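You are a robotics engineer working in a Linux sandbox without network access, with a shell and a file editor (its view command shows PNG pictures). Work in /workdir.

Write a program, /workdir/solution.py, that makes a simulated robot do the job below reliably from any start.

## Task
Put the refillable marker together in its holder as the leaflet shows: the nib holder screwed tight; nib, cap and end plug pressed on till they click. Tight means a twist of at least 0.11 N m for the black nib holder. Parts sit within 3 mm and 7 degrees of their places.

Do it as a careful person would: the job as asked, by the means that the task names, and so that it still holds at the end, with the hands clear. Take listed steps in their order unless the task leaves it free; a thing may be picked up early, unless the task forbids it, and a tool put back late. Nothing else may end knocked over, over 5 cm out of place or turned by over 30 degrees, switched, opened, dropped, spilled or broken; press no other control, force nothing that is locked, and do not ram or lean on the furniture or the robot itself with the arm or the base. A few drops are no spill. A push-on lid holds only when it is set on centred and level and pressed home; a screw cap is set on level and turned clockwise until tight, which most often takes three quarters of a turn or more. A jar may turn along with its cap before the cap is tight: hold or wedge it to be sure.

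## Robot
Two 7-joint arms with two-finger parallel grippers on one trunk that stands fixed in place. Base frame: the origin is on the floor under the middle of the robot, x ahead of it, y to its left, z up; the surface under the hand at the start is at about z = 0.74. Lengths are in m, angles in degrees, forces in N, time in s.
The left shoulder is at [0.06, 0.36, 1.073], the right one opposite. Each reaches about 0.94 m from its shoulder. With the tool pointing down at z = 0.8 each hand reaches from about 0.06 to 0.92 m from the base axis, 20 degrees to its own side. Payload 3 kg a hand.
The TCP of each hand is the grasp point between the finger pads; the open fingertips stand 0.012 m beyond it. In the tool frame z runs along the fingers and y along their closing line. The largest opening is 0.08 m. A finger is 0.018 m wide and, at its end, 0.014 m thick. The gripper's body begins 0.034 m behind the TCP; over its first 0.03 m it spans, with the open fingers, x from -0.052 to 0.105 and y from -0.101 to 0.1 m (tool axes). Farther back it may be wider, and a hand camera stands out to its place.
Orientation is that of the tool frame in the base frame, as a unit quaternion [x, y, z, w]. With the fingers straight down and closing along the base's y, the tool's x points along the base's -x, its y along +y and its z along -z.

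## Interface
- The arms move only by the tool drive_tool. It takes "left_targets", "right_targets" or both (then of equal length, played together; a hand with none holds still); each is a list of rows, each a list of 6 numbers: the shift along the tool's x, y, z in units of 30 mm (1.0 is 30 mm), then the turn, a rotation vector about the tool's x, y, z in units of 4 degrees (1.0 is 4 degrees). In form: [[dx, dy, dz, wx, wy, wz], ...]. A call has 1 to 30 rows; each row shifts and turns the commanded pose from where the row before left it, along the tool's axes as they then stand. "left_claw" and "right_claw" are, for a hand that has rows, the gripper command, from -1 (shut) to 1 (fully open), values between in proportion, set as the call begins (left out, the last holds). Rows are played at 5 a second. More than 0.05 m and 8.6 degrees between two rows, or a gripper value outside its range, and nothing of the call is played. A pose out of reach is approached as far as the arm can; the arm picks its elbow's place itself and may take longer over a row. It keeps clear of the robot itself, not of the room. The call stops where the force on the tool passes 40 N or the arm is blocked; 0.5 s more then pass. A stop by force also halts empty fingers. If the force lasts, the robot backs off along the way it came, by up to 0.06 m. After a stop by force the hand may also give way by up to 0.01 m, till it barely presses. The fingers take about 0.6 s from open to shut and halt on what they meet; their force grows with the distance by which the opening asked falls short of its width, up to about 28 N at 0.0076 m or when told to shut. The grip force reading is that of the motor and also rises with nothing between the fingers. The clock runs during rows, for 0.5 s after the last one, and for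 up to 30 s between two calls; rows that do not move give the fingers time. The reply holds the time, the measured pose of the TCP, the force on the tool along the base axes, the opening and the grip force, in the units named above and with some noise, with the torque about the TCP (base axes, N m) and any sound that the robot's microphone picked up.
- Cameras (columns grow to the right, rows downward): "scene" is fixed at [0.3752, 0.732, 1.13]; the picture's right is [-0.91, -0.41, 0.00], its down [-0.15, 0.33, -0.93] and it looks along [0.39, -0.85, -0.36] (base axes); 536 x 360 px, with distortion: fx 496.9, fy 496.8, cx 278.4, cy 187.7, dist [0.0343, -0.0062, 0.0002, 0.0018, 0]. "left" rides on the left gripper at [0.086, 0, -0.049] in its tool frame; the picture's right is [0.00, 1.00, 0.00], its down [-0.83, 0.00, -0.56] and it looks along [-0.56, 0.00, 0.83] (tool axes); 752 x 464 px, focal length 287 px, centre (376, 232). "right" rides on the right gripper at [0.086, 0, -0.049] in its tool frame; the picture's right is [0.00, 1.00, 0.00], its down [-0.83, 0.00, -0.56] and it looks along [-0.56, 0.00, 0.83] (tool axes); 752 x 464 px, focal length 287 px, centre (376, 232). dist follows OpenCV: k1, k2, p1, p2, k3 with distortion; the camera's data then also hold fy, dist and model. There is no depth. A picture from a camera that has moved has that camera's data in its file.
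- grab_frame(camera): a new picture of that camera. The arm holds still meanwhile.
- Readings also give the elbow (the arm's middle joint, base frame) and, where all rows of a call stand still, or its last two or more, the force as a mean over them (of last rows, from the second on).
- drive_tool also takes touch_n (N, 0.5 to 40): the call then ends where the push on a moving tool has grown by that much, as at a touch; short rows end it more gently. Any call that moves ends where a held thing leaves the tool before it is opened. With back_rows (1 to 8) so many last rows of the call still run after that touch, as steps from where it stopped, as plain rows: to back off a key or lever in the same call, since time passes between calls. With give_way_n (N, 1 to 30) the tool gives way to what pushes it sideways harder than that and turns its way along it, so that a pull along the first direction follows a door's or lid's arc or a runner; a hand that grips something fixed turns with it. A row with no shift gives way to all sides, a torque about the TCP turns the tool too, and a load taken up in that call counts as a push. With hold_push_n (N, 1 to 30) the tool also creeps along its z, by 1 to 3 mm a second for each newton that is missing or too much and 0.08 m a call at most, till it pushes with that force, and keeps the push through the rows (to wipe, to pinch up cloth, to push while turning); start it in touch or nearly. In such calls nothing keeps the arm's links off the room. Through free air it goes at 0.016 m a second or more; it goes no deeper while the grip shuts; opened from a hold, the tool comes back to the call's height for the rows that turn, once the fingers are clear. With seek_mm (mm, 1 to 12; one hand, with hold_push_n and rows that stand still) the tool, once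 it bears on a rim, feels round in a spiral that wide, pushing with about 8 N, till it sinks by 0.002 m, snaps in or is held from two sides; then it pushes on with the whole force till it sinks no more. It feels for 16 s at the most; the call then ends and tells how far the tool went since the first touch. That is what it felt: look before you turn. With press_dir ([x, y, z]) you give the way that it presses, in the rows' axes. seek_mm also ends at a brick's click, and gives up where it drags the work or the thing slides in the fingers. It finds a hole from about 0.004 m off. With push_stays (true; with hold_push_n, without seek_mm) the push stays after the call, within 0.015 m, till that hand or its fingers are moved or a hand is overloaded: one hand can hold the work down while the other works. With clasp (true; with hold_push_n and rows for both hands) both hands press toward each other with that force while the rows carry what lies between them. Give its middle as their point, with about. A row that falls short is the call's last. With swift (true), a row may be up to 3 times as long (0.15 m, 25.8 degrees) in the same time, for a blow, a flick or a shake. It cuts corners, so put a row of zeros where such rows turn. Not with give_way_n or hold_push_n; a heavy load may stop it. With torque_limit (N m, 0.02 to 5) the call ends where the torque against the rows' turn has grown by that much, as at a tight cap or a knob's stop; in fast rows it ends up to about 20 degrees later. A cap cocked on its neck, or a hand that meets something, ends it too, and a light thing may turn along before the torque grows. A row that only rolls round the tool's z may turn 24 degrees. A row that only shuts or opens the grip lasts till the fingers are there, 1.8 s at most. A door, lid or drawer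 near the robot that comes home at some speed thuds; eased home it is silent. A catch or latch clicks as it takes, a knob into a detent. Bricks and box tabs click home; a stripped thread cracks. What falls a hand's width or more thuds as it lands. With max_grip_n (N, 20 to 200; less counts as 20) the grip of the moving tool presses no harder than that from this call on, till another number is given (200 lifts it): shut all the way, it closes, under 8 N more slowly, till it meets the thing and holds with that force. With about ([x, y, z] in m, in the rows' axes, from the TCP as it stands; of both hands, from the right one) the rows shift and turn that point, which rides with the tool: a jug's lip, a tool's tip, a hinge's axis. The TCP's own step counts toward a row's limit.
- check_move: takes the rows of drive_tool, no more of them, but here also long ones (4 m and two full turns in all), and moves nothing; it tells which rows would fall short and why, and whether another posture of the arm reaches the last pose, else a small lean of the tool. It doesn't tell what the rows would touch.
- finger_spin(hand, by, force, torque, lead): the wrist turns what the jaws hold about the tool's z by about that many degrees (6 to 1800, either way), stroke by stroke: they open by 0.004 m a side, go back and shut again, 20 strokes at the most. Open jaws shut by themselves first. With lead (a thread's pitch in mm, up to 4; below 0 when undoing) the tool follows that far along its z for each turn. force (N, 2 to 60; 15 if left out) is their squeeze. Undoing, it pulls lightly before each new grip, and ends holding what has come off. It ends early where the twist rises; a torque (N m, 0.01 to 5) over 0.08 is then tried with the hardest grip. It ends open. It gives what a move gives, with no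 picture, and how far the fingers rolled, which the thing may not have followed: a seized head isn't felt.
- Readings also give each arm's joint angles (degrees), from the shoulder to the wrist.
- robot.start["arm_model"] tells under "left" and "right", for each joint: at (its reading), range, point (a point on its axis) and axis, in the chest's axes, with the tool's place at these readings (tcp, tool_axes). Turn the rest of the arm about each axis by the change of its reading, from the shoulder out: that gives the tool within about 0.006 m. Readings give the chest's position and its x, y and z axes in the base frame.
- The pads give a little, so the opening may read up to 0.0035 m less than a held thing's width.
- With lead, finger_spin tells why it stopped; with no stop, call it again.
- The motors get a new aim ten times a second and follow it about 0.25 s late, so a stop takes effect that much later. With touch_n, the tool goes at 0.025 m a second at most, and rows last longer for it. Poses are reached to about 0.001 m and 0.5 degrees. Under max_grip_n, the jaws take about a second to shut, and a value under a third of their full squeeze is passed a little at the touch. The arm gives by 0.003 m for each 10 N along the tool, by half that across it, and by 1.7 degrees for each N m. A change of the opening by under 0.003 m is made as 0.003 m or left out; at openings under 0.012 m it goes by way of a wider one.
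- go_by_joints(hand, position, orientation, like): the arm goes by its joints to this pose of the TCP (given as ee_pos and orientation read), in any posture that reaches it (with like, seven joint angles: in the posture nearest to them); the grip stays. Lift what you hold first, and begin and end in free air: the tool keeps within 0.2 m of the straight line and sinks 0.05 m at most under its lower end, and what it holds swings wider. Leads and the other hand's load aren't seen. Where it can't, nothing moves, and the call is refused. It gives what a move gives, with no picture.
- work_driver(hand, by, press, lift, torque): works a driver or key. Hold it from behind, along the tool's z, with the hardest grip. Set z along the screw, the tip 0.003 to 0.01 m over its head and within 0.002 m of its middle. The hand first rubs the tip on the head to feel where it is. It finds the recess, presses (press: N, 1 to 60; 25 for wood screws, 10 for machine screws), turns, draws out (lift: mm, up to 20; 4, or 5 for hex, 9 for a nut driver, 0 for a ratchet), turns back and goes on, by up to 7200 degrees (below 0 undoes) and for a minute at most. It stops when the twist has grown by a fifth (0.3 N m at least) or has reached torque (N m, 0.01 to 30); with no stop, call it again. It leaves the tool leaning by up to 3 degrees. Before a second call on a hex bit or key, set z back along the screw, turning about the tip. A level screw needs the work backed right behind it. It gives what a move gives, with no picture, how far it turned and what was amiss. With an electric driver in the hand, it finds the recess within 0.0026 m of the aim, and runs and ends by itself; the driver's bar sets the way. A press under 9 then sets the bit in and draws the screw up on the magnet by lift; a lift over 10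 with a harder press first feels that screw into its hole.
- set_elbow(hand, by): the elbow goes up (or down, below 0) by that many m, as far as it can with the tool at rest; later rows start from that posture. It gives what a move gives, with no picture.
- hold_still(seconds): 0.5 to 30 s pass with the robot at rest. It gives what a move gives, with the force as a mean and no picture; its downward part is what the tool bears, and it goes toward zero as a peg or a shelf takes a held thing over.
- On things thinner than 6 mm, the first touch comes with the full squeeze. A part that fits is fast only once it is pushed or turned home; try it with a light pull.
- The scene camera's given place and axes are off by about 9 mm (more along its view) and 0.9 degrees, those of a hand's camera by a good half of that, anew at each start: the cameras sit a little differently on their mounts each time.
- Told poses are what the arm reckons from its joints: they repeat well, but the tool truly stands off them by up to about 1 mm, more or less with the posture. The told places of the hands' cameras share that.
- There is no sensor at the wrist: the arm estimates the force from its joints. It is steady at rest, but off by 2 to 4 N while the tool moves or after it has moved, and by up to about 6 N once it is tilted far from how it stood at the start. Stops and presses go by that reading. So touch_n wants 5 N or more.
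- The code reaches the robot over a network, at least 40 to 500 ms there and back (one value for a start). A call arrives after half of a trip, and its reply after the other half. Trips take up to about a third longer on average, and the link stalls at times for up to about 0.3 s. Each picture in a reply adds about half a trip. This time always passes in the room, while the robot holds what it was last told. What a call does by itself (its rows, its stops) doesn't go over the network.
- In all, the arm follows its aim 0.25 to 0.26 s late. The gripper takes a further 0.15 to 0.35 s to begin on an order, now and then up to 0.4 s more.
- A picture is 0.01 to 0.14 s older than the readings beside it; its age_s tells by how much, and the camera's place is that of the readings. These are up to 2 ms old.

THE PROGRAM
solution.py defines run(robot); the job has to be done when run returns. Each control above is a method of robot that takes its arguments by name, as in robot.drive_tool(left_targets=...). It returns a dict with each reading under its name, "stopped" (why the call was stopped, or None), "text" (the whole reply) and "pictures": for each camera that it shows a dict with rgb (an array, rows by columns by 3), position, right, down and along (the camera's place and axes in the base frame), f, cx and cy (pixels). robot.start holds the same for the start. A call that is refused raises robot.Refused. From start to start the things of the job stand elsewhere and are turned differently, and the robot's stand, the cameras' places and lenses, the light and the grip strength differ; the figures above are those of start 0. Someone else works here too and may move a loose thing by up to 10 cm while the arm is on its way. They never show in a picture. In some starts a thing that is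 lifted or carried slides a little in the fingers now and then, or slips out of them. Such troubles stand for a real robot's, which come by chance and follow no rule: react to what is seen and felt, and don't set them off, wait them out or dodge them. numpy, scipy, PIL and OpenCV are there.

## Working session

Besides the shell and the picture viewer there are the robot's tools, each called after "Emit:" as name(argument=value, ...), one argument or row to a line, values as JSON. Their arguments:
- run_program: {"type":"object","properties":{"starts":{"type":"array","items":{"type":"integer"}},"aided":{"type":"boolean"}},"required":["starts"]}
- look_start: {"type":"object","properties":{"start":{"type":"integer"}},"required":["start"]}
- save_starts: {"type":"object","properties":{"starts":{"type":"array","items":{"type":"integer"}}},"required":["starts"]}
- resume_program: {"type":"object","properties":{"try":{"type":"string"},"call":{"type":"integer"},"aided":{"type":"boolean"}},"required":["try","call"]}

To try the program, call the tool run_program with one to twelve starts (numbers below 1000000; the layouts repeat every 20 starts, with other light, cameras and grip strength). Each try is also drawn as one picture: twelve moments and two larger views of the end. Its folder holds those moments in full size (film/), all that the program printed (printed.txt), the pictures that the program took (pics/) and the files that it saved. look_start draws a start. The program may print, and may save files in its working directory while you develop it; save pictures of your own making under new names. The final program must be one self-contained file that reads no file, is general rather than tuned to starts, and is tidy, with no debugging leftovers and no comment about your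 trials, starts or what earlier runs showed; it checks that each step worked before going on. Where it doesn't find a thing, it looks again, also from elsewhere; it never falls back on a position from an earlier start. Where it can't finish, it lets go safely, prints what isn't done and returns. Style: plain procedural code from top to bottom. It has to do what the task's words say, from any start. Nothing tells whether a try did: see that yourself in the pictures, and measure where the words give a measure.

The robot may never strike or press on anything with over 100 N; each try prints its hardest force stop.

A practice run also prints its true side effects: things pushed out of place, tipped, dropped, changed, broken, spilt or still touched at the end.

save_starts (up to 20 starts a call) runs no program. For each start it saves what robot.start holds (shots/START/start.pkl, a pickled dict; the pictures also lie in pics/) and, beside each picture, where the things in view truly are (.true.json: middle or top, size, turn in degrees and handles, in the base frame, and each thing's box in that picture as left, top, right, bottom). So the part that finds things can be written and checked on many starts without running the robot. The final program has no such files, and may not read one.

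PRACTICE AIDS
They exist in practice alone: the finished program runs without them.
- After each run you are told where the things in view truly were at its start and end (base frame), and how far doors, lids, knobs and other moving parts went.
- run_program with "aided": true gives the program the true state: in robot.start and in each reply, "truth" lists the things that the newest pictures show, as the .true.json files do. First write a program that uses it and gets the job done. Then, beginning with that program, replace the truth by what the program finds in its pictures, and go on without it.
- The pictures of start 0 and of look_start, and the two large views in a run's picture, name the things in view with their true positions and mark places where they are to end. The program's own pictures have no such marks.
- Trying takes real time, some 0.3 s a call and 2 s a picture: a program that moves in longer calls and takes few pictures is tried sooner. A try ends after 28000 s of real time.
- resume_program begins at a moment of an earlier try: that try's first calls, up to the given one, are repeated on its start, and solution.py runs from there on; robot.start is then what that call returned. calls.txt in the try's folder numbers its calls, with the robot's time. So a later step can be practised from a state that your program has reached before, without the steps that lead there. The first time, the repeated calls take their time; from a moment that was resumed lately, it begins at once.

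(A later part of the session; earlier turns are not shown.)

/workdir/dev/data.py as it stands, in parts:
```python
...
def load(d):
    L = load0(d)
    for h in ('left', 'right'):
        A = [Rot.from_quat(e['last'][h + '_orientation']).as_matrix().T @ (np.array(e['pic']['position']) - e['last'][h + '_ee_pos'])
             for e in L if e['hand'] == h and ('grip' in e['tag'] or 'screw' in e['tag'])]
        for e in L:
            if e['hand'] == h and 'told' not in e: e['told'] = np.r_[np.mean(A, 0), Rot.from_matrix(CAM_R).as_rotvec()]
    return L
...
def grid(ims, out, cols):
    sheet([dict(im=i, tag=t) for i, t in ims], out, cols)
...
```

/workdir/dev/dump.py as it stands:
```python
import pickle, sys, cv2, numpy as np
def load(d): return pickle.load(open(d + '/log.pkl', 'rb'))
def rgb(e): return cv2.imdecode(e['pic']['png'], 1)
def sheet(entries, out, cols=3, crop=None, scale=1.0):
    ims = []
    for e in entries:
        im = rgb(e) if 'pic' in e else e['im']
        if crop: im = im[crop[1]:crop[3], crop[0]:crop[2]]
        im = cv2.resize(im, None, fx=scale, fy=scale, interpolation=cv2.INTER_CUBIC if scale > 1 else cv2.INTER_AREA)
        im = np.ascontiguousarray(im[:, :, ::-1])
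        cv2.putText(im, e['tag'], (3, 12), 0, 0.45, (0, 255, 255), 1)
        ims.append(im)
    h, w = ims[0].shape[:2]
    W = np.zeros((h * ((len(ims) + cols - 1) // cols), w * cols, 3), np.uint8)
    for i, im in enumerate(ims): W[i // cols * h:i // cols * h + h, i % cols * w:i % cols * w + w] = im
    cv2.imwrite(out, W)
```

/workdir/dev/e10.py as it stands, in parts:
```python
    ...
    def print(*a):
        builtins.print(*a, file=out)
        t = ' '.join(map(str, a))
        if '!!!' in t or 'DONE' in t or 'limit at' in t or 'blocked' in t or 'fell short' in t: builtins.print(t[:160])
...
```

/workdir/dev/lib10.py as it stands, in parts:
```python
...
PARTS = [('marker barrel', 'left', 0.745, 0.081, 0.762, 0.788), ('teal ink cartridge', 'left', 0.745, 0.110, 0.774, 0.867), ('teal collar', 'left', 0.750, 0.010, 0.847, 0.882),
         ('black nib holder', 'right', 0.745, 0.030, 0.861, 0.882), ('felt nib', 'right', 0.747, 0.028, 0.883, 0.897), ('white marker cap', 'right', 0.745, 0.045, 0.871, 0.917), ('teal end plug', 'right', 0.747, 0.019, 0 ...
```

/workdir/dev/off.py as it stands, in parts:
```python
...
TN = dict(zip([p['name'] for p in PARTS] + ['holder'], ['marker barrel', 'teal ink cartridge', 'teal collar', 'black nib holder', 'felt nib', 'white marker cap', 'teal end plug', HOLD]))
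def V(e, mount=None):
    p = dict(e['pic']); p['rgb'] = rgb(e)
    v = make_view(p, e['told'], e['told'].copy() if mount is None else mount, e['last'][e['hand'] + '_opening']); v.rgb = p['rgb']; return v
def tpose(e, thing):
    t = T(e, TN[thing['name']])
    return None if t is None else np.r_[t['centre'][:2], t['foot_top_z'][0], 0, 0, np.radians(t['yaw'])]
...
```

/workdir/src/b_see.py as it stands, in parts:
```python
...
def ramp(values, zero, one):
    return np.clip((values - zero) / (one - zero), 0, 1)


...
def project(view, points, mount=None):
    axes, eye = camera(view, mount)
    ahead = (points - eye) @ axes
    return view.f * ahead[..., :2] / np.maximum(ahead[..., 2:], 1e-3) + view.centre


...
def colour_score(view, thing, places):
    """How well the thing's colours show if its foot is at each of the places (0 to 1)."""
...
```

```bash
cd /workdir; cat src/b_see.py
```

```text
# ---------------------------------------------------------------------------------------------
# Pictures. A mount is the camera's place and rotation vector in the tool's frame.

def make_view(picture, told_mount, mount, opening):
    """A picture made ready for measuring, with the tool's frame at that moment."""
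    axes = np.array([picture['right'], picture['down'], picture['along']]).T @ turn(told_mount[3:]).T
    rgb = cv2.GaussianBlur(picture['rgb'].astype(np.float32), (0, 0), 0.7)
    red = np.log((rgb[..., 0] + 5) / (rgb[..., 1] + 5))
    yellow = np.log((rgb[..., 1] + 5) / (rgb[..., 2] + 5))
    bright = rgb.mean(2)
    warm = red + yellow + 0.12 * ramp(rgb[..., 0], 235, 250)
    colours = dict(
        teal=ramp(red, -0.15, -0.35),
        brass=ramp(yellow, 0.45, 0.8) * ramp(red, 0.0, 0.1),
        brown=ramp(red, 0.18, 0.27) * ramp(yellow, 0.3, 0.4),
        wood=ramp(warm, 0.2, 0.35) * ramp(bright, 50, 70),
        grey=ramp(red + yellow, 0.45, 0.25) * ramp(red, -0.25, -0.12) * ramp(bright, 60, 85),
        dark=ramp(bright, 80, 50) * ramp(red, -0.35, -0.15),
        light=ramp(bright, 55, 80))
    return SimpleNamespace(
        image=16 * np.sqrt(rgb + 8), colours=colours, opening=opening, mount=mount,
        tool=(axes, np.array(picture['position']) - axes @ told_mount[:3]),
        f=picture['f'], centre=np.array([picture['cx'], picture['cy']]))


def ramp(values, zero, one):
    return np.clip((values - zero) / (one - zero), 0, 1)


def camera(view, mount=None):
    mount = view.mount if mount is None else mount
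    axes, origin = view.tool
    return axes @ turn(mount[3:]), origin + axes @ mount[:3]


def project(view, points, mount=None):
    axes, eye = camera(view, mount)
    ahead = (points - eye) @ axes
    return view.f * ahead[..., :2] / np.maximum(ahead[..., 2:], 1e-3) + view.centre


def sample(image, pixels):
    """The image's values at pixels of any array shape."""
    flat = pixels.reshape(-1, 2).astype(np.float32)
    padded = np.vstack([flat, np.zeros((-len(flat) % 1024, 2), np.float32)]).reshape(-1, 1024, 2)
    values = cv2.remap(image, padded, None, cv2.INTER_LINEAR, borderMode=cv2.BORDER_REPLICATE)
    return values.reshape(-1, *image.shape[2:])[:len(flat)].reshape(*pixels.shape[:-1], *image.shape[2:])


def in_picture(view, pixels):
    return np.all((pixels > 3) & (pixels < np.array(view.image.shape[1::-1]) - 4), axis=-1)


def contour(view, shape, frame, screens=(), mount=None, gap=1.5):
    """The shape's visible edge points (m, its own axes), their pixels and the normals there.

    `screens` lists (pieces, frame) of whatever may stand in the way.
    """
    axes, origin = frame
    eye = camera(view, mount)[1]
    points, tangents = outline(shape, 1000 * (eye - origin) @ axes, gap)
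    places = points / 1000 @ axes.T + origin
    pixels = project(view, places, mount)
    steps = project(view, places + 1e-4 * tangents @ axes.T, mount) - pixels
    normals = steps[:, ::-1] * [1, -1] / np.maximum(np.linalg.norm(steps, axis=1, keepdims=True), 1e-9)
    seen = in_picture(view, pixels)
    for pieces, (their_axes, their_origin) in screens:
        seen &= ~hidden(pieces, 1000 * (places - their_origin) @ their_axes, 1000 * (eye - their_origin) @ their_axes)
    return points[seen] / 1000, pixels[seen], normals[seen]


def nearest_edges(view, pixels, normals, reach):
    """For each pixel the best edge along its normal, and how clear that edge is (0 to 1)."""
    offsets = np.arange(-reach - 1, reach + 1.01, 0.5)
    line = pixels[:, None] + offsets[:, None] * normals[:, None]
    sideways = (normals[:, ::-1] * [1, -1])[:, None]
    profile = sum(sample(view.image, line + k * sideways) for k in (-1, 0, 1)) / 3
    slope = np.linalg.norm(profile[:, 2:] - profile[:, :-2], axis=2)
    before, here, after, offsets = slope[:, :-2], slope[:, 1:-1], slope[:, 2:], offsets[2:-2]
    merit = here * np.exp(-(offsets / reach) ** 2) * (here >= before) * (here > after)
    best = np.arange(len(pixels)), merit.argmax(1)
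    offset = offsets[best[1]] + 0.25 * (before - after)[best] / np.minimum((before - 2 * here + after)[best], -1e-6)
    found = merit[best] > 0
    return pixels + (offset * found)[:, None] * normals, ramp(here[best], 2, 10) * found


def search(view, shape, pose, shifts, screens=()):
    """Tries the shifts of the pose; gives the pose that lies best on edges, and its score."""
    axes, origin = frame_of(pose)
    points, _, normals = contour(view, shape, (axes, origin), screens, gap=2.5)
    if len(points) < 8:
        return np.array(pose), 0.0
    pixels = project(view, points @ axes.T + origin + shifts[:, None])
    slope = np.linalg.norm(sample(view.image, pixels + normals) - sample(view.image, pixels - normals), axis=-1)
    score = (np.minimum(slope / 28, 1) * in_picture(view, pixels)).mean(1)
    return np.r_[origin + shifts[score.argmax()], pose[3:]], score.max()


def refine(views, shape, pose, freedom, screens=(), prior=None, told_mount=None):
    """Fits the pose to the edges, each number within about its freedom of the prior.

    With `told_mount` the camera's mount is fitted too, by the finger pads as well.
    Gives the pose, the mount and the share of the outline that lies on a clear edge.
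    """
    x = np.r_[pose, views[0].mount]
    expected = np.r_[pose if prior is None else prior, x[6:] if told_mount is None else told_mount]
    spread = np.r_[freedom, np.repeat([0, 0] if told_mount is None else [0.006, 0.01], 3)]
    free = np.flatnonzero(spread)
    matches = []

    def misfit(x):
        moving = frame_of(x[:6])
        return np.concatenate([
            ((project(view, points @ (fixed or moving)[0].T + (fixed or moving)[1], x[6:]) - edges) * normals).sum(1)
            for view, fixed, points, normals, edges, _ in matches])

    for reach in (3, 2, 2, 1.5, 1.5):
        matches.clear()
        for view in views:
            traces = [(None, contour(view, shape, frame_of(x[:6]), screens, x[6:]))]
            if told_mount is not None:
                traces.append((view.tool, contour(view, pad_shape(view.opening), view.tool, (), x[6:], 0.75)))
            matches += [(view, fixed, points, normals, *nearest_edges(view, pixels, normals, reach))
                        for fixed, (points, pixels, normals) in traces if len(points) >= 8]
        if not matches:
            return x[:6], x[6:], 0.0
        clarity = np.concatenate([match[5] for match in matches])
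        for _ in range(3):
            error = misfit(x)
            change = np.array([misfit(x + 1e-5 * np.eye(12)[k]) - error for k in free]).T * spread[free] / 1e-5
            weighted = change.T * clarity / (1 + (error / (0.4 * reach)) ** 2) ** 2 / 2.25
            x[free] -= spread[free] * np.linalg.solve(weighted @ change + np.eye(len(free)),
                                                      weighted @ error + (x - expected)[free] / spread[free])
    return x[:6], x[6:], float(np.mean(clarity * (np.abs(misfit(x)) < 0.8)))


def colour_score(view, thing, places):
    """How well the thing's colours show if its foot is at each of the places (0 to 1)."""
    score = np.ones(len(places))
    for kind, z, radius in thing['marks']:
        pixels = project(view, places[:, None] + circle(corners(12), radius, z) / 1000)
        score *= (sample(view.colours[kind], pixels) * in_picture(view, pixels)).mean(1)
    return score ** (1 / len(thing['marks']))


def locate(view, thing, middle, half, screens=()):
    """The pose of the thing, standing upright within `half` of `middle`, or None."""
    places = middle + lattice((*half, 0), 0.0025)
    colours = colour_score(view, thing, places)
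    best, best_merit = None, 0.28
    for _ in range(5):
        if colours.max() < 0.4:
            break
        place = places[colours.argmax()]
        colours[np.linalg.norm(places - place, axis=1) < 0.009] = 0
        around = [*screens, (thing.get('socket', []), (np.eye(3), place))]
        pose = max((search(view, thing, np.r_[place, 0, 0, np.radians(yaw)], lattice((0.005, 0.005, 0), 0.001), around)
                    for yaw in range(0, thing.get('symmetry', 1), 5)), key=lambda result: result[1])[0]
        tilt = 0 if thing is HOLDER else 0.01
        pose, _, fit = refine([view], thing, pose, [0.003, 0.003, 0, tilt, tilt, 0.05], around)
        merit = fit * colour_score(view, thing, pose[None, :3])[0]
        view.merits = getattr(view, 'merits', []) + [(round(fit, 2), round(merit / max(fit, 1e-6), 2), pose[:2].round(3))]  # DEBUG
        if merit > best_merit:
            best, best_merit = pose, merit
    return best


def mount_by_pads(views, mount):
    """The rough mount at which the dark finger pads lie where the pictures show them."""
    mount = np.array(mount)
    for half, step in (((0.012, 0.012, 0.022), 0.001), ((0.001, 0.001, 0.001), 0.00025)):
        shifts = lattice(half, step) @ turn(mount[3:]).T
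        score = 0
        for view in views:
            axes, origin = view.tool
            points, pixels, normals = contour(view, pad_shape(view.opening), view.tool, (), mount, 2.5)
            middles = [0.009, 0, -0.008] + np.outer(np.sign(points[:, 1]), [0, view.opening / 2 + 0.0045, 0])
            outward = np.sign(((pixels - project(view, middles @ axes.T + origin, mount)) * normals).sum(1))
            normals = normals * outward[:, None] * (1 + 1000 * step)
            pixels = project(view, (points - shifts[:, None]) @ axes.T + origin, mount)
            grey = view.image.mean(2)
            score += np.clip((sample(grey, pixels + normals) - sample(grey, pixels - normals)) / 30, -1, 1).mean(1)
        mount[:3] += shifts[score.argmax()]
    return mount


def fit_mount(views, poses, told_mount, screens):
    """The mount and the holder's pose that agree with all the views, and how well they do.

    `poses` holds the holder's pose as each view alone gave it.
    """
    spread = np.array([0.05, 0.05, 0.004, 1e-6, 1e-6, 0.3, 0.006, 0.006, 0.006, 0.01, 0.01, 0.01])
    start = np.r_[poses[-1], told_mount]
    traces = []
    for view, pose in zip(views, poses):
        pose = np.r_[pose[:5], pose[5] + np.pi * np.round((start[5] - pose[5]) / np.pi)]
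        traces.append((view, None, *contour(view, HOLDER, frame_of(pose), gap=6)[:2]))
        traces.append((view, view.tool, *contour(view, pad_shape(view.opening), view.tool)[:2]))

    def misfit(steps):
        x = start + steps * spread
        errors = [steps]
        for view, fixed, points, pixels in traces:
            axes, origin = fixed or frame_of(x[:6])
            errors.append((project(view, points @ axes.T + origin, x[6:]) - pixels).ravel() / 3)
        return np.concatenate(errors)

    x = start + least_squares(misfit, np.zeros(12)).x * spread
    for view in views:
        view.mount = x[6:]
    return refine(views, HOLDER, np.r_[x[:3], 0, 0, x[5]], [0.05, 0.05, 0.004, 0, 0, 0.3], screens, None, told_mount)
```

```bash
cd /workdir; cat dev/off.py; echo ------; cat dev/t2.py; echo ------; cat dev/base.py; echo ------; cat dev/e10.py
```

```text
import sys, glob, time, pickle, json; sys.path.insert(0, '/workdir/dev')
import data
from data import load, rgb, T, grid, HOLD, CAM_R
for f in sorted(glob.glob('/workdir/src/[a-d]_*.py')): exec(compile(open(f).read(), f, 'exec'))
TN = dict(zip([p['name'] for p in PARTS] + ['holder'], ['marker barrel', 'teal ink cartridge', 'teal collar', 'black nib holder', 'felt nib', 'white marker cap', 'teal end plug', HOLD]))
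def V(e, mount=None):
    p = dict(e['pic']); p['rgb'] = rgb(e)
    v = make_view(p, e['told'], e['told'].copy() if mount is None else mount, e['last'][e['hand'] + '_opening']); v.rgb = p['rgb']; return v
def tpose(e, thing):
    t = T(e, TN[thing['name']])
    return None if t is None else np.r_[t['centre'][:2], t['foot_top_z'][0], 0, 0, np.radians(t['yaw'])]
def ent(L, tag): return [e for e in L if e['tag'] == tag][0]
def draw(view, items, scale=3, crop=None, gamma=0.8):
    im = cv2.resize((255 * (view.rgb / 255.) ** gamma).astype(np.uint8), None, fx=scale, fy=scale, interpolation=cv2.INTER_CUBIC); allp = []
    for shape, fr, *scr in items:
        P, uv, n = contour(view, shape, frame_of(fr) if len(fr) == 6 else fr, *scr); allp.append(uv)
        for u in uv: cv2.circle(im, tuple(int(round(v)) for v in (u + 0.5) * scale - 0.5), 1, (255, 0, 0), -1)
    if crop:
        u = np.vstack(allp); c = ((u.min(0) + u.max(0)) / 2 * scale).astype(int) if len(u) else np.array([376, 232]) * scale
        im = cv2.copyMakeBorder(im, crop[1], crop[1], crop[0], crop[0], 0)
        im = im[c[1] + crop[1] // 2:c[1] + crop[1] // 2 + crop[1], c[0] + crop[0] // 2:c[0] + crop[0] // 2 + crop[0]]
    return im
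------
from off import *
M = pickle.load(open('dev/mounts.pkl', 'rb'))
St = {}
for d in sorted(glob.glob('runs/011_*')):
    L = load(d)
    for e in L:
        if e['tag'] != 'survey': continue
        m, hp = M[d, e['hand']]; v = V(e, m)
        for th in [HOLDER] + PARTS:
            if th is not HOLDER and th['hand'] != e['hand']: continue
            v.merits = []; t0 = time.time()
            p = locate(v, th, np.array([0.68, 0.03, hp[2] + 0.0009 + th['rest']]), (0.2, 0.45)); t = tpose(e, th)
            good = [k for k in v.merits if np.linalg.norm(k[2] - t[:2]) < 0.003]; bad = [k for k in v.merits if np.linalg.norm(k[2] - t[:2]) >= 0.003]
            St.setdefault(th['name'], []).append([*(max(good, key=lambda k: k[0] * k[1])[:2] if good else (0, 0)), max([k[0] * k[1] for k in bad] + [0]), time.time() - t0])
            if p is None or np.linalg.norm(p[:2] - t[:2]) > 0.003: print(d[-4:], e['hand'], th['name'], t[:2], v.merits)
for k, a in St.items(): a = np.array(a); print(k, 'fit', a[:, 0].min(), np.median(a[:, 0]), 'col', a[:, 1].min(), np.median(a[:, 1]), 'true merit min %.2f false max %.2f' % ((a[:, 0] * a[:, 1]).min(), a[:, 2].max()), 't %.1f' % a[:, 3].mean())
------
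import numpy as np, cv2, pickle, time
from scipy.spatial.transform import Rotation as Rot

DOWN = np.array([[-1., 0, 0], [0, 1, 0], [0, 0, -1]])
S = {'cmd': {}}

def Rz(d): return Rot.from_euler('z', d, degrees=True).as_matrix()
def Ry(d): return Rot.from_euler('y', d, degrees=True).as_matrix()
def Rx(d): return Rot.from_euler('x', d, degrees=True).as_matrix()

def note(r):
    S['r'] = r
    return r

def pose(h):
    r = S['r']
    return np.array(r[h + '_ee_pos']), Rot.from_quat(r[h + '_orientation']).as_matrix()

def rows_to(p0, R0, p1, R1, step=0.03, turn=7.0):
    rv = Rot.from_matrix(R0.T @ R1).as_rotvec()
    n = int(max(1, np.ceil(np.linalg.norm(p1 - p0) / step), np.ceil(np.degrees(np.linalg.norm(rv)) / turn)))
    rows = []
    for i in range(n):
        Ri = R0 @ Rot.from_rotvec(rv * i / n).as_matrix()
        rows.append(list(Ri.T @ (p1 - p0) / n / 0.03) + list(np.degrees(rv) / n / 4))
    return [[float(x) for x in r] for r in rows]

KNOWN = ('text', 'pictures', 'truth', 'time_s', 'chest position', 'chest axes', 'stopped')
def show(tag, h):
    r = S['r']
    p, R = pose(h)
    e = np.round(Rot.from_matrix(R @ DOWN.T).as_euler('xyz', degrees=True), 1)
    extra = {k: v for k, v in r.items() if k not in KNOWN and not k.startswith(('left', 'right', 'stop'))}
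    print(tag, h[0], np.round(p * 1000, 1), e, 'F', r[h + '_force'], 'M', r[h + '_moment'], 'op', r[h + '_opening'], r[h + '_gripper_force'], 't', r['time_s'], (r['stopped'] or '')[:200].replace('the force on the tool changed by as much as was asked; the commanded pose now lies on the row\'s line, as far along as the tool got', 'TOUCH'), extra or '')

def move(robot, h, p, R=None, step=0.03, tag='move', **kw):
    p0, R0 = pose(h)
    R = R0 if R is None else R
    p = np.array(p, float)
    rows = rows_to(p0, R0, p, R, step)
    while rows:
        r = note(robot.drive_tool(**{h + '_targets': rows[:30]}, **kw))
        rows = rows[30:]
        if r['stopped']: break
    if tag or r['stopped']: show(tag, h)
    return r

def settle(robot, h, p, R=None, tol=0.0004, n=6, **kw):
    p = np.array(p, float)
    for i in range(n):
        move(robot, h, p, R, tag=None, **kw)
        e = pose(h)[0] - p
        if np.linalg.norm(e[:2]) < tol and abs(e[2]) < 0.001: break
    show(f'settle{i}', h)

def shift(robot, h, d, step=0.03, tag='shift', **kw):
    return move(robot, h, pose(h)[0] + d, None, step, tag, **kw)

def still(robot, h, n=1, tag='still', **kw):
    r = note(robot.drive_tool(**{h + '_targets': [[0] * 6] * n}, **kw))
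    if r['stopped'] or 'hold_push_n' in kw or 'give_way_n' in kw: S['cmd'][h] = None
    show(tag, h)
    return r

def grip(robot, h, w, **kw):
    return still(robot, h, 1, 'grip', **{h + '_claw': w / 0.04 - 1}, **kw)

def snap(robot, cam, name):
    r = robot.grab_frame(camera=cam)
    r = dict(r); r['last'] = {k: v for k, v in S['r'].items() if k != 'pictures'}
    pickle.dump(r, open(name + '.pkl', 'wb'))
    cv2.imwrite(name + '.png', r['pictures'][cam]['rgb'][:, :, ::-1])
    return r

def truth(r, name):
    for t in r['truth']:
        if t['name'] == name: return t
def tell(r, *names):
    for n in names:
        for t in r['truth']:
            if n in t['name'] and 'tray' not in t['name']: print('   truth', t['name'], t['centre'], t['yaw'], t['tilt'], t['foot_top_z'])
------
SH = {'left': np.array([0.06, 0.36, 1.073]), 'right': np.array([0.06, -0.36, 1.073])}
PARK = {'left': [0.50, 0.36, 1.02], 'right': [0.50, -0.36, 1.02]}
def ori(yaw, lean=0.): return Rz(yaw) @ Ry(-lean) @ DOWN
def stretch(h, p, R):
    w = np.array(p) - 0.207 * R[:, 2] - SH[h]
    a = w @ R[:, 2]
    return np.hypot(a, np.linalg.norm(w - a * R[:, 2]) - 0.088)
def radial(h, p): return np.degrees(np.arctan2(p[1] - SH[h][1], p[0] - SH[h][0]))
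def lean_for(h, p, yaw):
    for l in range(0, 40):
        if stretch(h, p, ori(yaw, l)) < 0.71: break
    return l
K = {}
LOG = []
def learn(r):
    for t in r.get('truth', []):
        n = t['name']
        K[n] = t
def pic(robot, h, tag):
    r = robot.grab_frame(camera=h)
    learn(r)
    P = dict(r['pictures'][h]); rgb = P.pop('rgb')
    P['png'] = cv2.imencode('.png', rgb)[1]
    LOG.append(dict(tag=tag, hand=h, pic=P, truth=r['truth'], last={k: v for k, v in S['r'].items() if k not in ('pictures', 'truth', 'arm_model')}))
    return r
def C(n): return np.array(K[n]['centre'], float)
def rel(h, n):
    learn(S['r'])
    p, R = pose(h)
    print('    rel', n, np.round((C(n) - p) * 1000, 1), K[n]['tilt'], K[n]['yaw'])
def press(robot, h, xy, zgoal, fmax=30, snap=False):
    for k in range(40):
        p = pose(h)[0]
        d = np.r_[np.clip(xy - p[:2], -0.001, 0.001) * 0.7, -max(0.002, min(0.02, p[2] - zgoal - 0.002))]
        r = shift(robot, h, d, step=0.004, tag=None)
        if r.get('heard'): print('heard', r['heard'], r[h + '_force'])
        if r['stopped'] or r[h + '_force'][2] > fmax or (snap and r.get('heard')): break
    show(f'press{k} goal {zgoal:.4f}', h)

HOLD = 'steel marker holder'
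PARTS = [('marker barrel', 'left', 0.745, 0.081, 0.762, 0.788), ('teal ink cartridge', 'left', 0.745, 0.110, 0.774, 0.867), ('teal collar', 'left', 0.750, 0.010, 0.847, 0.882),
         ('black nib holder', 'right', 0.745, 0.030, 0.861, 0.882), ('felt nib', 'right', 0.747, 0.028, 0.883, 0.897), ('white marker cap', 'right', 0.745, 0.045, 0.871, 0.917), ('teal end plug', 'right', 0.747, 0.019, 0.926, 0.931)]
def run(robot):
    import builtins
    global print
    out = open('full.txt', 'w')
    def print(*a):
        builtins.print(*a, file=out)
        t = ' '.join(map(str, a))
        if '!!!' in t or 'DONE' in t or 'limit at' in t or 'blocked' in t or 'fell short' in t: builtins.print(t[:160])
    try: job(robot)
    finally: pickle.dump(LOG, open('log.pkl', 'wb')); out.close()
def job(robot):
    note(robot.start); learn(robot.start)
    move(robot, 'left', PARK['left'], DOWN, tag=None); move(robot, 'right', PARK['right'], DOWN, tag=None)
    cur = None
    for name, h, z0, up, z1, top in PARTS:
        print('==', name)
        sgn = 1 if h == 'left' else -1
        if h != cur:
            if cur: move(robot, cur, PARK[cur], DOWN, tag=None)
            cur = h
            move(robot, h, [0.60, 0.12 * sgn, 1.03], DOWN, tag=None, **{h + '_claw': 1.0})
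            pic(robot, h, 'survey')
            H = C(HOLD); y0 = radial(h, H)
            zc = 0.90 if h == 'left' else 0.925
            for i, (dy, ln, z) in enumerate([(0, 0, zc + 0.05), (45, 10, zc), (-45, 10, zc), (0, 25, zc + 0.02)]):
                ln = max(ln, lean_for(h, [H[0], H[1], z], y0 + dy))
                move(robot, h, [H[0], H[1], z], ori(y0 + dy, ln), tag=None)
                pic(robot, h, f'cal{i}')
        H = C(HOLD)
        yaw = radial(h, H)
        if name == 'marker barrel': yaw += (K[HOLD]['yaw'] - yaw + 30) % 60 - 30
        lean = lean_for(h, [H[0], H[1], top + up + 0.03], yaw + (0 if name != 'black nib holder' else 30))
        c = C(name); py = radial(h, c) * 0.3
        if name == 'marker barrel': py = K[name]['yaw'] + 60 if K[name]['yaw'] > -105 else K[name]['yaw'] + 120
        lean = max(lean, lean_for(h, [c[0], c[1], top + up + 0.03], py))
        if name == 'black nib holder' and lean > 5: py = -30
        up += 0.009 * np.sin(np.radians(lean))
        carry = max(top, 0.853 if name == 'marker barrel' else 0) + up + 0.02
        print('lean', lean, 'yaw', round(yaw), round(py))
        for attempt in range(3):
            c = C(name)
            move(robot, h, [pose(h)[0][0], pose(h)[0][1], max(pose(h)[0][2], top + 0.04)], tag=None)
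            move(robot, h, [c[0], c[1], max(top + 0.04, 0.9)], ori(py, lean), tag=None, **{h + '_claw': 0.3})
            move(robot, h, [c[0], c[1], z0 + up + 0.06], ori(py, lean), tag=None)
            pic(robot, h, name + ':above')
            if np.linalg.norm(C(name) - c) < 0.004: break
            print('!!! MOVED', name, c, C(name))
        c = C(name)
        settle(robot, h, [c[0], c[1], z0 + up], ori(py, lean), tol=0.0006)
        pic(robot, h, name + ':pre')
        if np.linalg.norm(C(name) - c) > 0.004: print('!!! MOVED late', name, c, C(name)); return
        grip(robot, h, 0, max_grip_n=22 if name == 'black nib holder' else 200); rel(h, name); o0 = C(name) - pose(h)[0]; R0 = pose(h)[1]
        pic(robot, h, name + ':grip')
        shift(robot, h, [0, 0, 0.04], step=0.012, tag='lift'); rel(h, name)
        pic(robot, h, name + ':lift')
        move(robot, h, [c[0], c[1], carry]); rel(h, name)
        move(robot, h, [H[0], H[1], carry], ori(yaw, lean)); rel(h, name)
        pic(robot, h, name + ':high')
        if S['r'][h + '_opening'] < 0.004:
            print('!!! DROPPED', name); move(robot, h, [0.60, 0.12 * sgn, 1.03], DOWN, tag=None, **{h + '_claw': 1.0}); pic(robot, h, 'dropped'); print(K[name]); return
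        if np.linalg.norm(C(HOLD) - H) > 0.004:
            print('!!! MOVED holder', H, C(HOLD), K[HOLD]['yaw']); H = C(HOLD)
            if name == 'marker barrel': yaw += (K[HOLD]['yaw'] - yaw + 30) % 60 - 30
            move(robot, h, [H[0], H[1], carry], ori(yaw, lean))
        off = (C(name) - pose(h)[0])[:2]
        xy = H[:2] - off * (np.linalg.norm(off) > 0.0012)
        up = pose(h)[0][2] - K[name]['foot_top_z'][0]
        settle(robot, h, [xy[0], xy[1], top + up + 0.008], ori(yaw, lean)); rel(h, name)
        pic(robot, h, name + ':over')
        sl = pose(h)[1].T @ (C(name) - pose(h)[0]) - R0.T @ o0
        if np.linalg.norm(sl) > 0.002 or K[name]['tilt'] > 2: print('!!! SLID', name, np.round(sl * 1000, 1), K[name]['tilt'])
        move(robot, h, [xy[0], xy[1], z1 + up - 0.004], step=0.005, touch_n=6, tag='down'); rel(h, name)
        print('    foot', K[name]['foot_top_z'][0], 'home', z1)
        pic(robot, h, name + ':touch')
        if name == 'black nib holder':
            press(robot, h, xy, z1 + up, 4)
            half = 50 if lean == 0 else 30
            z = pose(h)[0][2]
            ya = yaw
            for k in range(26):
                yb = yaw - half
                z -= (ya - yb) / 360 * 0.002
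                r = move(robot, h, [xy[0], xy[1], z], ori(yb, lean), tag=None); learn(r)
                a = note(robot.drive_tool(right_targets=[[0] * 6] * 3))
                pic(robot, h, f'screw{k}') if k % 3 == 0 else None
                note(robot.drive_tool(right_targets=[[0] * 6], right_claw=0.028 / 0.04 - 1))
                b = note(robot.drive_tool(right_targets=[[0] * 6] * 3))
                tw = a['right_moment'][2] - b['right_moment'][2]
                print('  stroke', k, 'tw %.2f' % tw, a['right_force'], 'foot', K[name]['foot_top_z'][0], K[name]['yaw'], K['marker barrel']['yaw'], K[HOLD]['yaw'], r['stopped'] or '', r.get('heard') or '')
                if tw > 0.13 and K[name]['foot_top_z'][0] < 0.8556: break
                ya = yaw + half
                z = max(z, 0.855 + up)
                move(robot, h, [xy[0], xy[1], z], ori(ya, lean), tag=None)
                note(robot.drive_tool(right_targets=[[0] * 6], right_claw=-1, max_grip_n=22))
        else:
            press(robot, h, xy, z1 + up, {'marker barrel': 8, 'teal collar': 15}.get(name, 30), name in ('felt nib', 'white marker cap', 'teal end plug'))
        learn(S['r']); print('    foot', K[name]['foot_top_z'][0], 'home', z1, 'tilt', K[name]['tilt'])
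        pic(robot, h, name + ':home')
        shift(robot, h, [0, 0, max(0, S['r'][h + '_force'][2] - 2) * 0.0005], tag=None)
        still(robot, h, 1, tag=None, **{h + '_claw': 0.3})
        shift(robot, h, [0, 0, 0.04], tag=None)
        pic(robot, h, name + ':rel')
        print('    foot', K[name]['foot_top_z'][0], 'home', z1, 'tilt', K[name]['tilt'])
        if abs(K[name]['foot_top_z'][0] - z1 + (0.006 if name == 'black nib holder' else 0)) > 0.0015: print('!!! FAILED', name); return
    move(robot, cur, PARK[cur], DOWN, tag=None)
    print('DONE')
```

View /workdir/leaf.png

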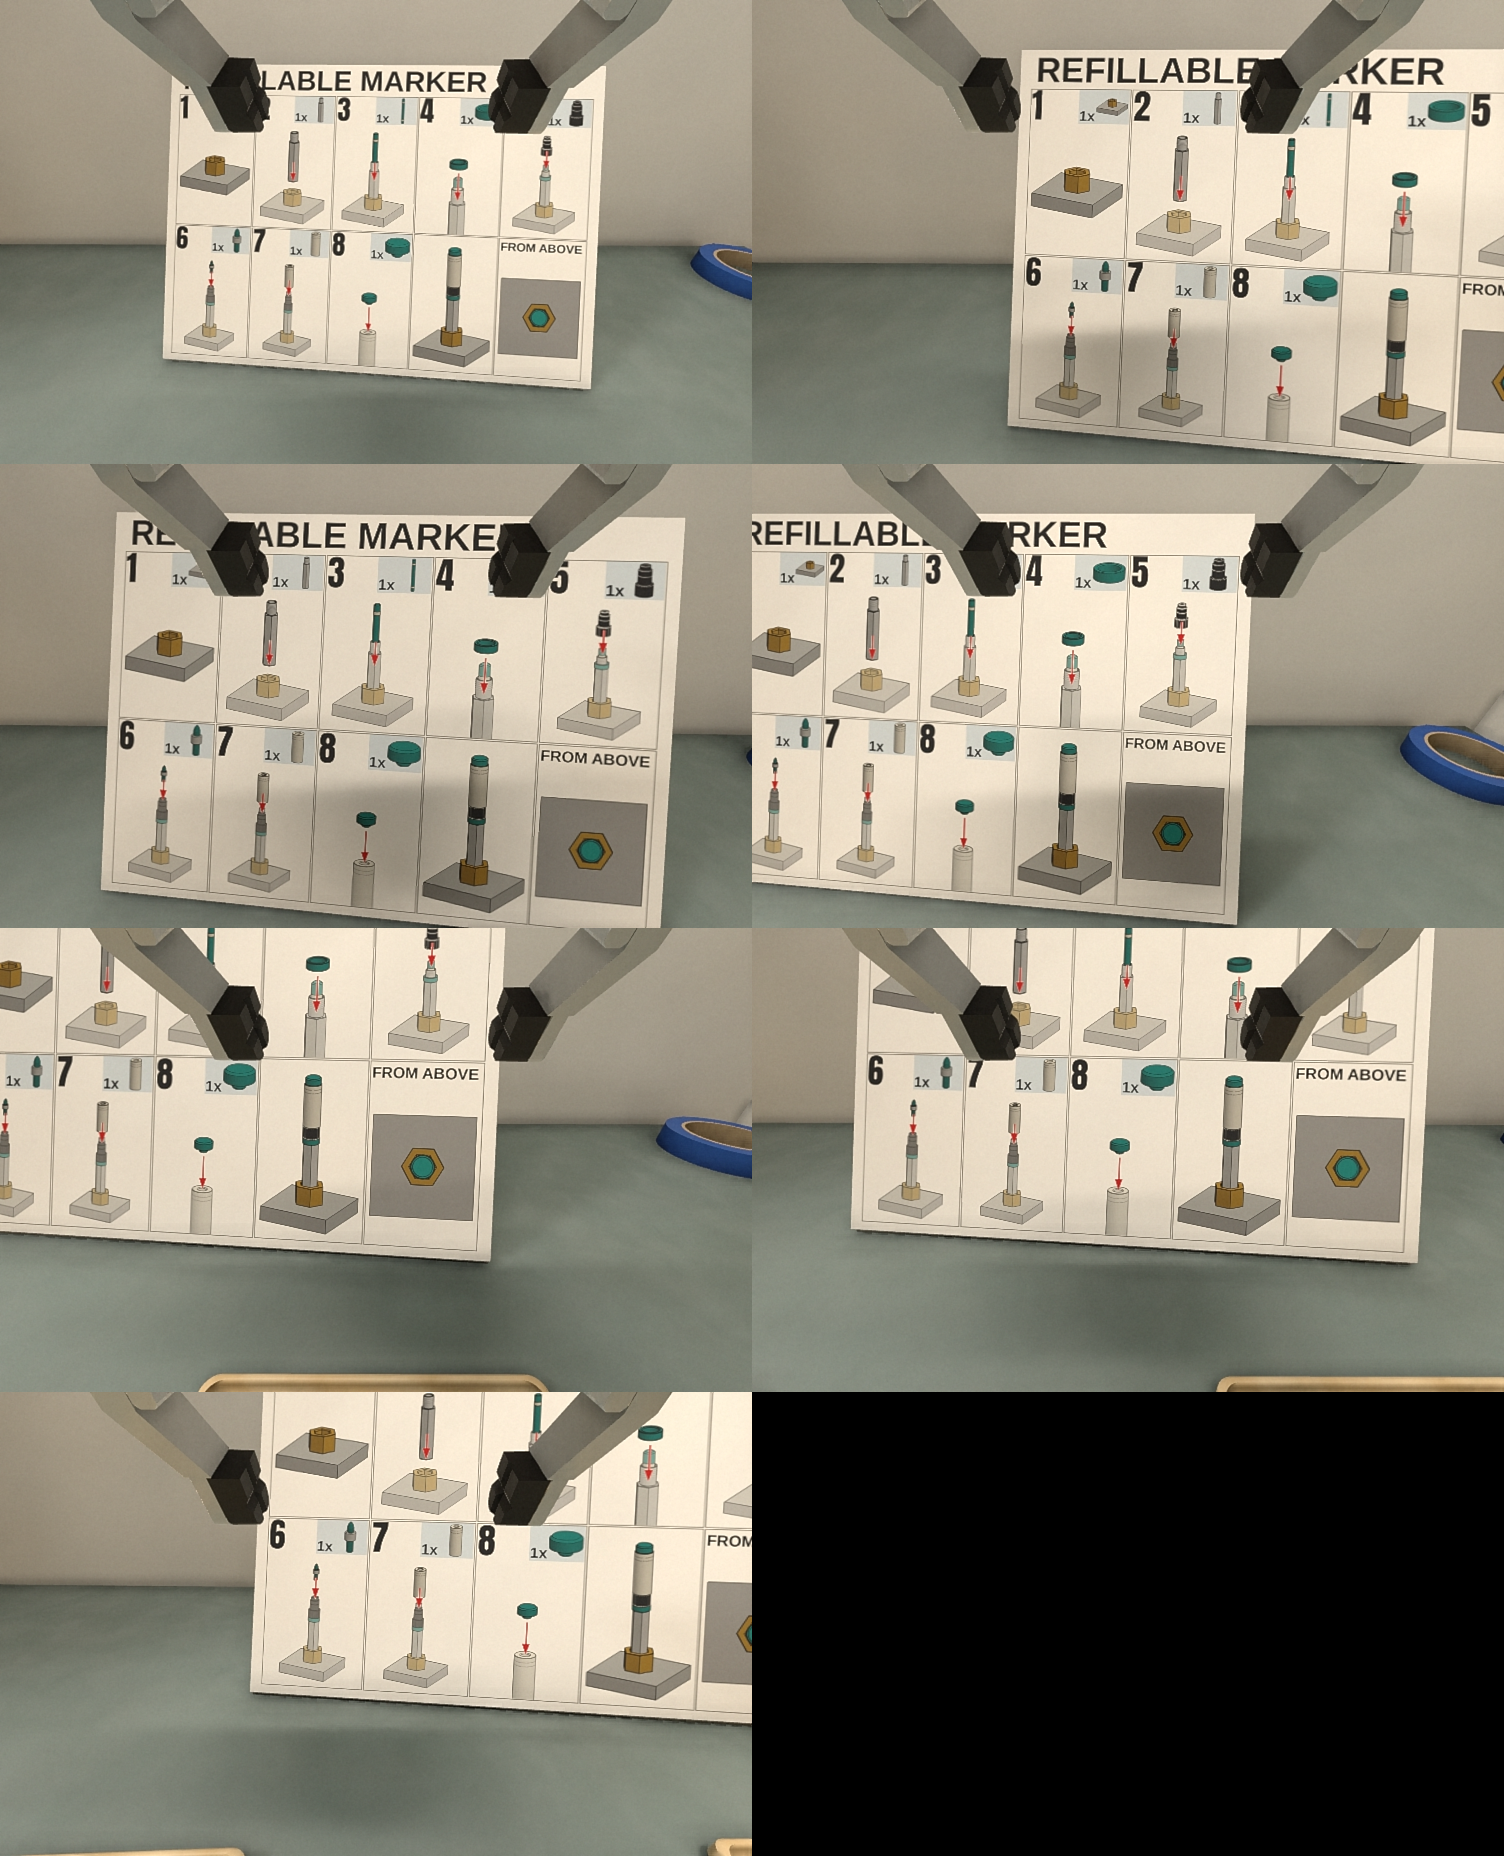

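```bash
cd /workdir; cat dev/data.py; ls runs; python3 - <<'E'
import sys; sys.path.insert(0,'dev')
from off import *
ims=[]
for d in sorted(glob.glob('runs/011_*'))[:4]:
    L=load(d)
    e=[e for e in L if e['tag']=='survey' and e['hand']=='right'][0]
    ims.append(rgb(e))
cv2.imwrite('m1.png', grid(ims,2)[:,:,::-1])
E
```

```text
import sys, glob; sys.path.insert(0, '/workdir/dev')
from dump import load as load0, rgb, sheet, pickle
from vis import *
np.set_printoptions(precision=2, suppress=True, linewidth=200)
HOLD = 'steel marker holder'
a = np.radians(34.215)
CAM_R = np.array([[0, 1, 0], [-np.cos(a), 0, -np.sin(a)], [-np.sin(a), 0, np.cos(a)]]).T
def load(d):
    L = load0(d)
    for h in ('left', 'right'):
        A = [Rot.from_quat(e['last'][h + '_orientation']).as_matrix().T @ (np.array(e['pic']['position']) - e['last'][h + '_ee_pos'])
             for e in L if e['hand'] == h and ('grip' in e['tag'] or 'screw' in e['tag'])]
        for e in L:
            if e['hand'] == h and 'told' not in e: e['told'] = np.r_[np.mean(A, 0), Rot.from_matrix(CAM_R).as_rotvec()]
    return L
def V(e, mount=None):
    p = dict(e['pic']); p['rgb'] = rgb(e)
    return make_view(p, e['told'], e['told'].copy() if mount is None else mount, e['last'][e['hand'] + '_opening'])
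def T(e, n):
    for t in e['truth']:
        if t['name'] == n: return t
def grid(ims, out, cols):
    sheet([dict(im=i, tag=t) for i, t in ims], out, cols)
def holder(a=49.8, zt=21.8, ro=17.9, ri=11.85, zs=47.9):
    return dict(pieces=[(4, 0, zt, a, a), (6, zt, zs, ro, ro)], rings=[(4, zt, a, 0), (6, zt, ro, 0), (6, zs, ro, 0), (6, zs, ri, 0)])
002_start1
003_start1
004_start1
005_start1
006_start1
007_start1
008_start1
009_start1
010_start17
010_start22
010_start43
010_start5
011_start100
011_start101
011_start102
011_start103
011_start104
011_start106
011_start107
011_start108
011_start109
011_start110
011_start111
011_start37
012_start106Traceback (most recent call last):
  File "<stdin>", line 8, in <module>
TypeError: grid() missing 1 required positional argument: 'cols'
```

```bash
cd /workdir; cat dev/dump.py; python3 - <<'E'
import sys; sys.path.insert(0,'dev')
from off import *
ims=[]
for d in sorted(glob.glob('runs/011_*'))[:12]:
    L=load(d)
    e=[e for e in L if e['tag']=='survey' and e['hand']=='right'][0]
    v=V(e); c=project(v, np.mean([tpose(e,t)[:3] for t in (CAP,NIB,PLUG,NIB_HOLDER)],0)).astype(int)
    im=cv2.copyMakeBorder(rgb(e),100,100,110,110,0)[c[1]+20:c[1]+160,c[0]+10:c[0]+210]
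    ims.append((cv2.resize(im,None,fx=2,fy=2,interpolation=cv2.INTER_CUBIC),d[-3:]))
grid(ims,'m1.png',4)
E
```

```text
import pickle, sys, cv2, numpy as np
def load(d): return pickle.load(open(d + '/log.pkl', 'rb'))
def rgb(e): return cv2.imdecode(e['pic']['png'], 1)
def sheet(entries, out, cols=3, crop=None, scale=1.0):
    ims = []
    for e in entries:
        im = rgb(e) if 'pic' in e else e['im']
        if crop: im = im[crop[1]:crop[3], crop[0]:crop[2]]
        im = cv2.resize(im, None, fx=scale, fy=scale, interpolation=cv2.INTER_CUBIC if scale > 1 else cv2.INTER_AREA)
        im = np.ascontiguousarray(im[:, :, ::-1])
        cv2.putText(im, e['tag'], (3, 12), 0, 0.45, (0, 255, 255), 1)
        ims.append(im)
    h, w = ims[0].shape[:2]
    W = np.zeros((h * ((len(ims) + cols - 1) // cols), w * cols, 3), np.uint8)
    for i, im in enumerate(ims): W[i // cols * h:i // cols * h + h, i % cols * w:i % cols * w + w] = im
    cv2.imwrite(out, W)
```

View /workdir/m1.png

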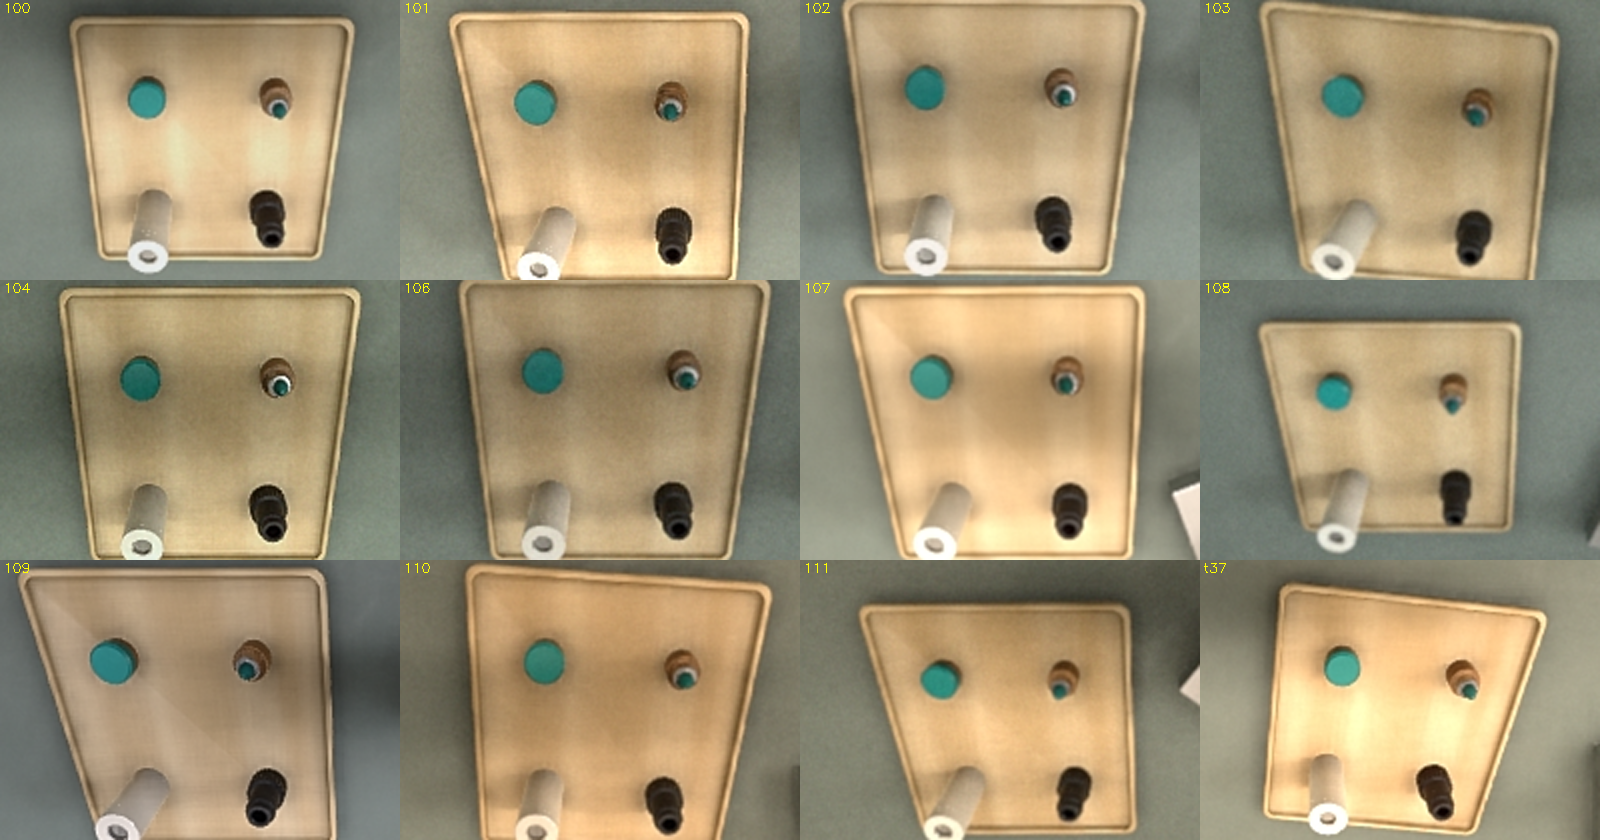

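```bash
cd /workdir; python3 - <<'E'
import re
s=open('src/b_see.py').read()
s=s.replace("""    warm = red + yellow + 0.12 * ramp(rgb[..., 0], 235, 250)
""","""    warm = red + yellow + 0.12 * ramp(rgb[..., 0], 235, 250)
    pale = rgb[..., 2] / (cv2.blur(rgb[..., 2], (81, 81)) + 1)
""")
s=s.replace("""        dark=ramp(""","""        white=ramp(pale, 1.1, 1.3) * ramp(red + yellow, 0.4, 0.25) * ramp(red, -0.25, -0.12),
        dark=ramp(""")
open('src/b_see.py','w').write(s)
E
cat > dev/t3.py <<'E'
from off import *
M = pickle.load(open('dev/mounts.pkl', 'rb'))
extra = {'cap': [('white', 60, 8.5), ('white', 60, 2), ('grey', 30, 5), ('grey', 45, 5), ('wood', 0, 18)], 'nib': [('teal', 26, 0.5), ('teal', 30, 0.5), ('teal', 28, 6), ('brown', 0, 6), ('brown', 7, 6), ('wood', 7, 8), ('wood', 0, 14), ('dark', 5, 7)]}
St = {}
for d in sorted(glob.glob('runs/011_*')):
    L = load(d)
    for th in PARTS:
      for tag in ('survey', TN[th['name']] + ':above'):
        e = [e for e in L if e['tag'] == tag and e['hand'] == th['hand']][-1]
        m, hp = M[d, e['hand']]; v = V(e, m); t = tpose(e, th)
        St.setdefault((th['name'], tag[-5:]), []).append([colour_score(v, dict(marks=[k]), t[None, :3])[0] for k in th['marks'] + extra.get(th['name'], [])])
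for (n, tag), a in St.items():
    th = [t for t in PARTS if t['name'] == n][0]
    print(n, tag, ' '.join('%s%s %.2f/%.2f' % (k[0], k[1:], lo, me) for k, lo, me in zip(th['marks'] + extra.get(n, []), np.min(a, 0), np.median(a, 0))))
E
python3 dev/t3.py
```

```text
barrel urvey dark(105, 2) 0.77/1.00 brown(10, 15) 0.38/0.67 wood(0, 28) 0.70/1.00
barrel above dark(105, 2) 1.00/1.00 brown(10, 15) 0.56/0.67 wood(0, 28) 0.67/0.98
cartridge urvey teal(30, 2) 0.92/1.00 teal(65, 2) 0.98/1.00 teal(107, 2) 1.00/1.00 wood(0, 22) 0.79/0.91
cartridge above teal(30, 2) 0.98/1.00 teal(65, 2) 1.00/1.00 teal(107, 2) 1.00/1.00 wood(0, 22) 0.72/0.92
collar urvey teal(8, 10) 0.50/0.94 teal(6, 10.5) 0.72/0.91 wood(5, 2) 1.00/1.00 wood(-5, 22) 0.69/0.96
collar above teal(8, 10) 0.63/1.00 teal(6, 10.5) 0.99/1.00 wood(5, 2) 0.96/1.00 wood(-5, 22) 0.59/0.86
nib holder urvey dark(4, 8) 0.93/1.00 dark(22, 6) 0.88/0.98 dark(41, 4) 0.62/0.95 light(0, 24) 0.83/0.89
nib holder above dark(4, 8) 0.97/1.00 dark(22, 6) 0.88/1.00 dark(41, 4) 0.91/1.00 light(0, 24) 0.68/0.78
nib urvey teal(28, 1) 0.34/1.00 brown(7, 8) 0.24/0.45 wood(0, 20) 0.92/1.00 teal(26, 0.5) 0.79/1.00 teal(30, 0.5) 0.07/1.00 teal(28, 6) 0.00/0.00 brown(0, 6) 0.18/0.58 brown(7, 6) 0.04/0.44 wood(7, 8) 0.45/0.67 wood(0, 14) 0.83/0.98 dark(5, 7) 0.00/0.14
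nib above teal(28, 1) 1.00/1.00 brown(7, 8) 0.67/0.75 wood(0, 20) 0.81/0.92 teal(26, 0.5) 1.00/1.00 teal(30, 0.5) 1.00/1.00 teal(28, 6) 0.17/0.19 brown(0, 6) 0.88/0.98 brown(7, 6) 0.67/0.75 wood(7, 8) 0.01/0.13 wood(0, 14) 0.44/0.68 dark(5, 7) 0.55/0.81
cap urvey grey(8, 7) 0.22/0.88 grey(60, 9) 1.00/1.00 wood(0, 22) 0.65/0.85 wood(0, 30) 0.71/0.85 white(60, 8.5) 0.98/1.00 white(60, 2) 0.00/0.02 grey(30, 5) 0.44/0.99 grey(45, 5) 0.90/1.00 wood(0, 18) 0.63/0.84
cap above grey(8, 7) 0.13/0.71 grey(60, 9) 0.82/1.00 wood(0, 22) 0.61/0.87 wood(0, 30) 0.74/0.89 white(60, 8.5) 0.05/0.58 white(60, 2) 0.00/0.00 grey(30, 5) 0.21/0.81 grey(45, 5) 0.55/0.94 wood(0, 18) 0.56/0.82
end plug urvey teal(14, 2) 1.00/1.00 teal(14, 8) 0.67/1.00 wood(0, 24) 0.85/1.00
end plug above teal(14, 2) 1.00/1.00 teal(14, 8) 0.67/1.00 wood(0, 24) 0.90/1.00
```

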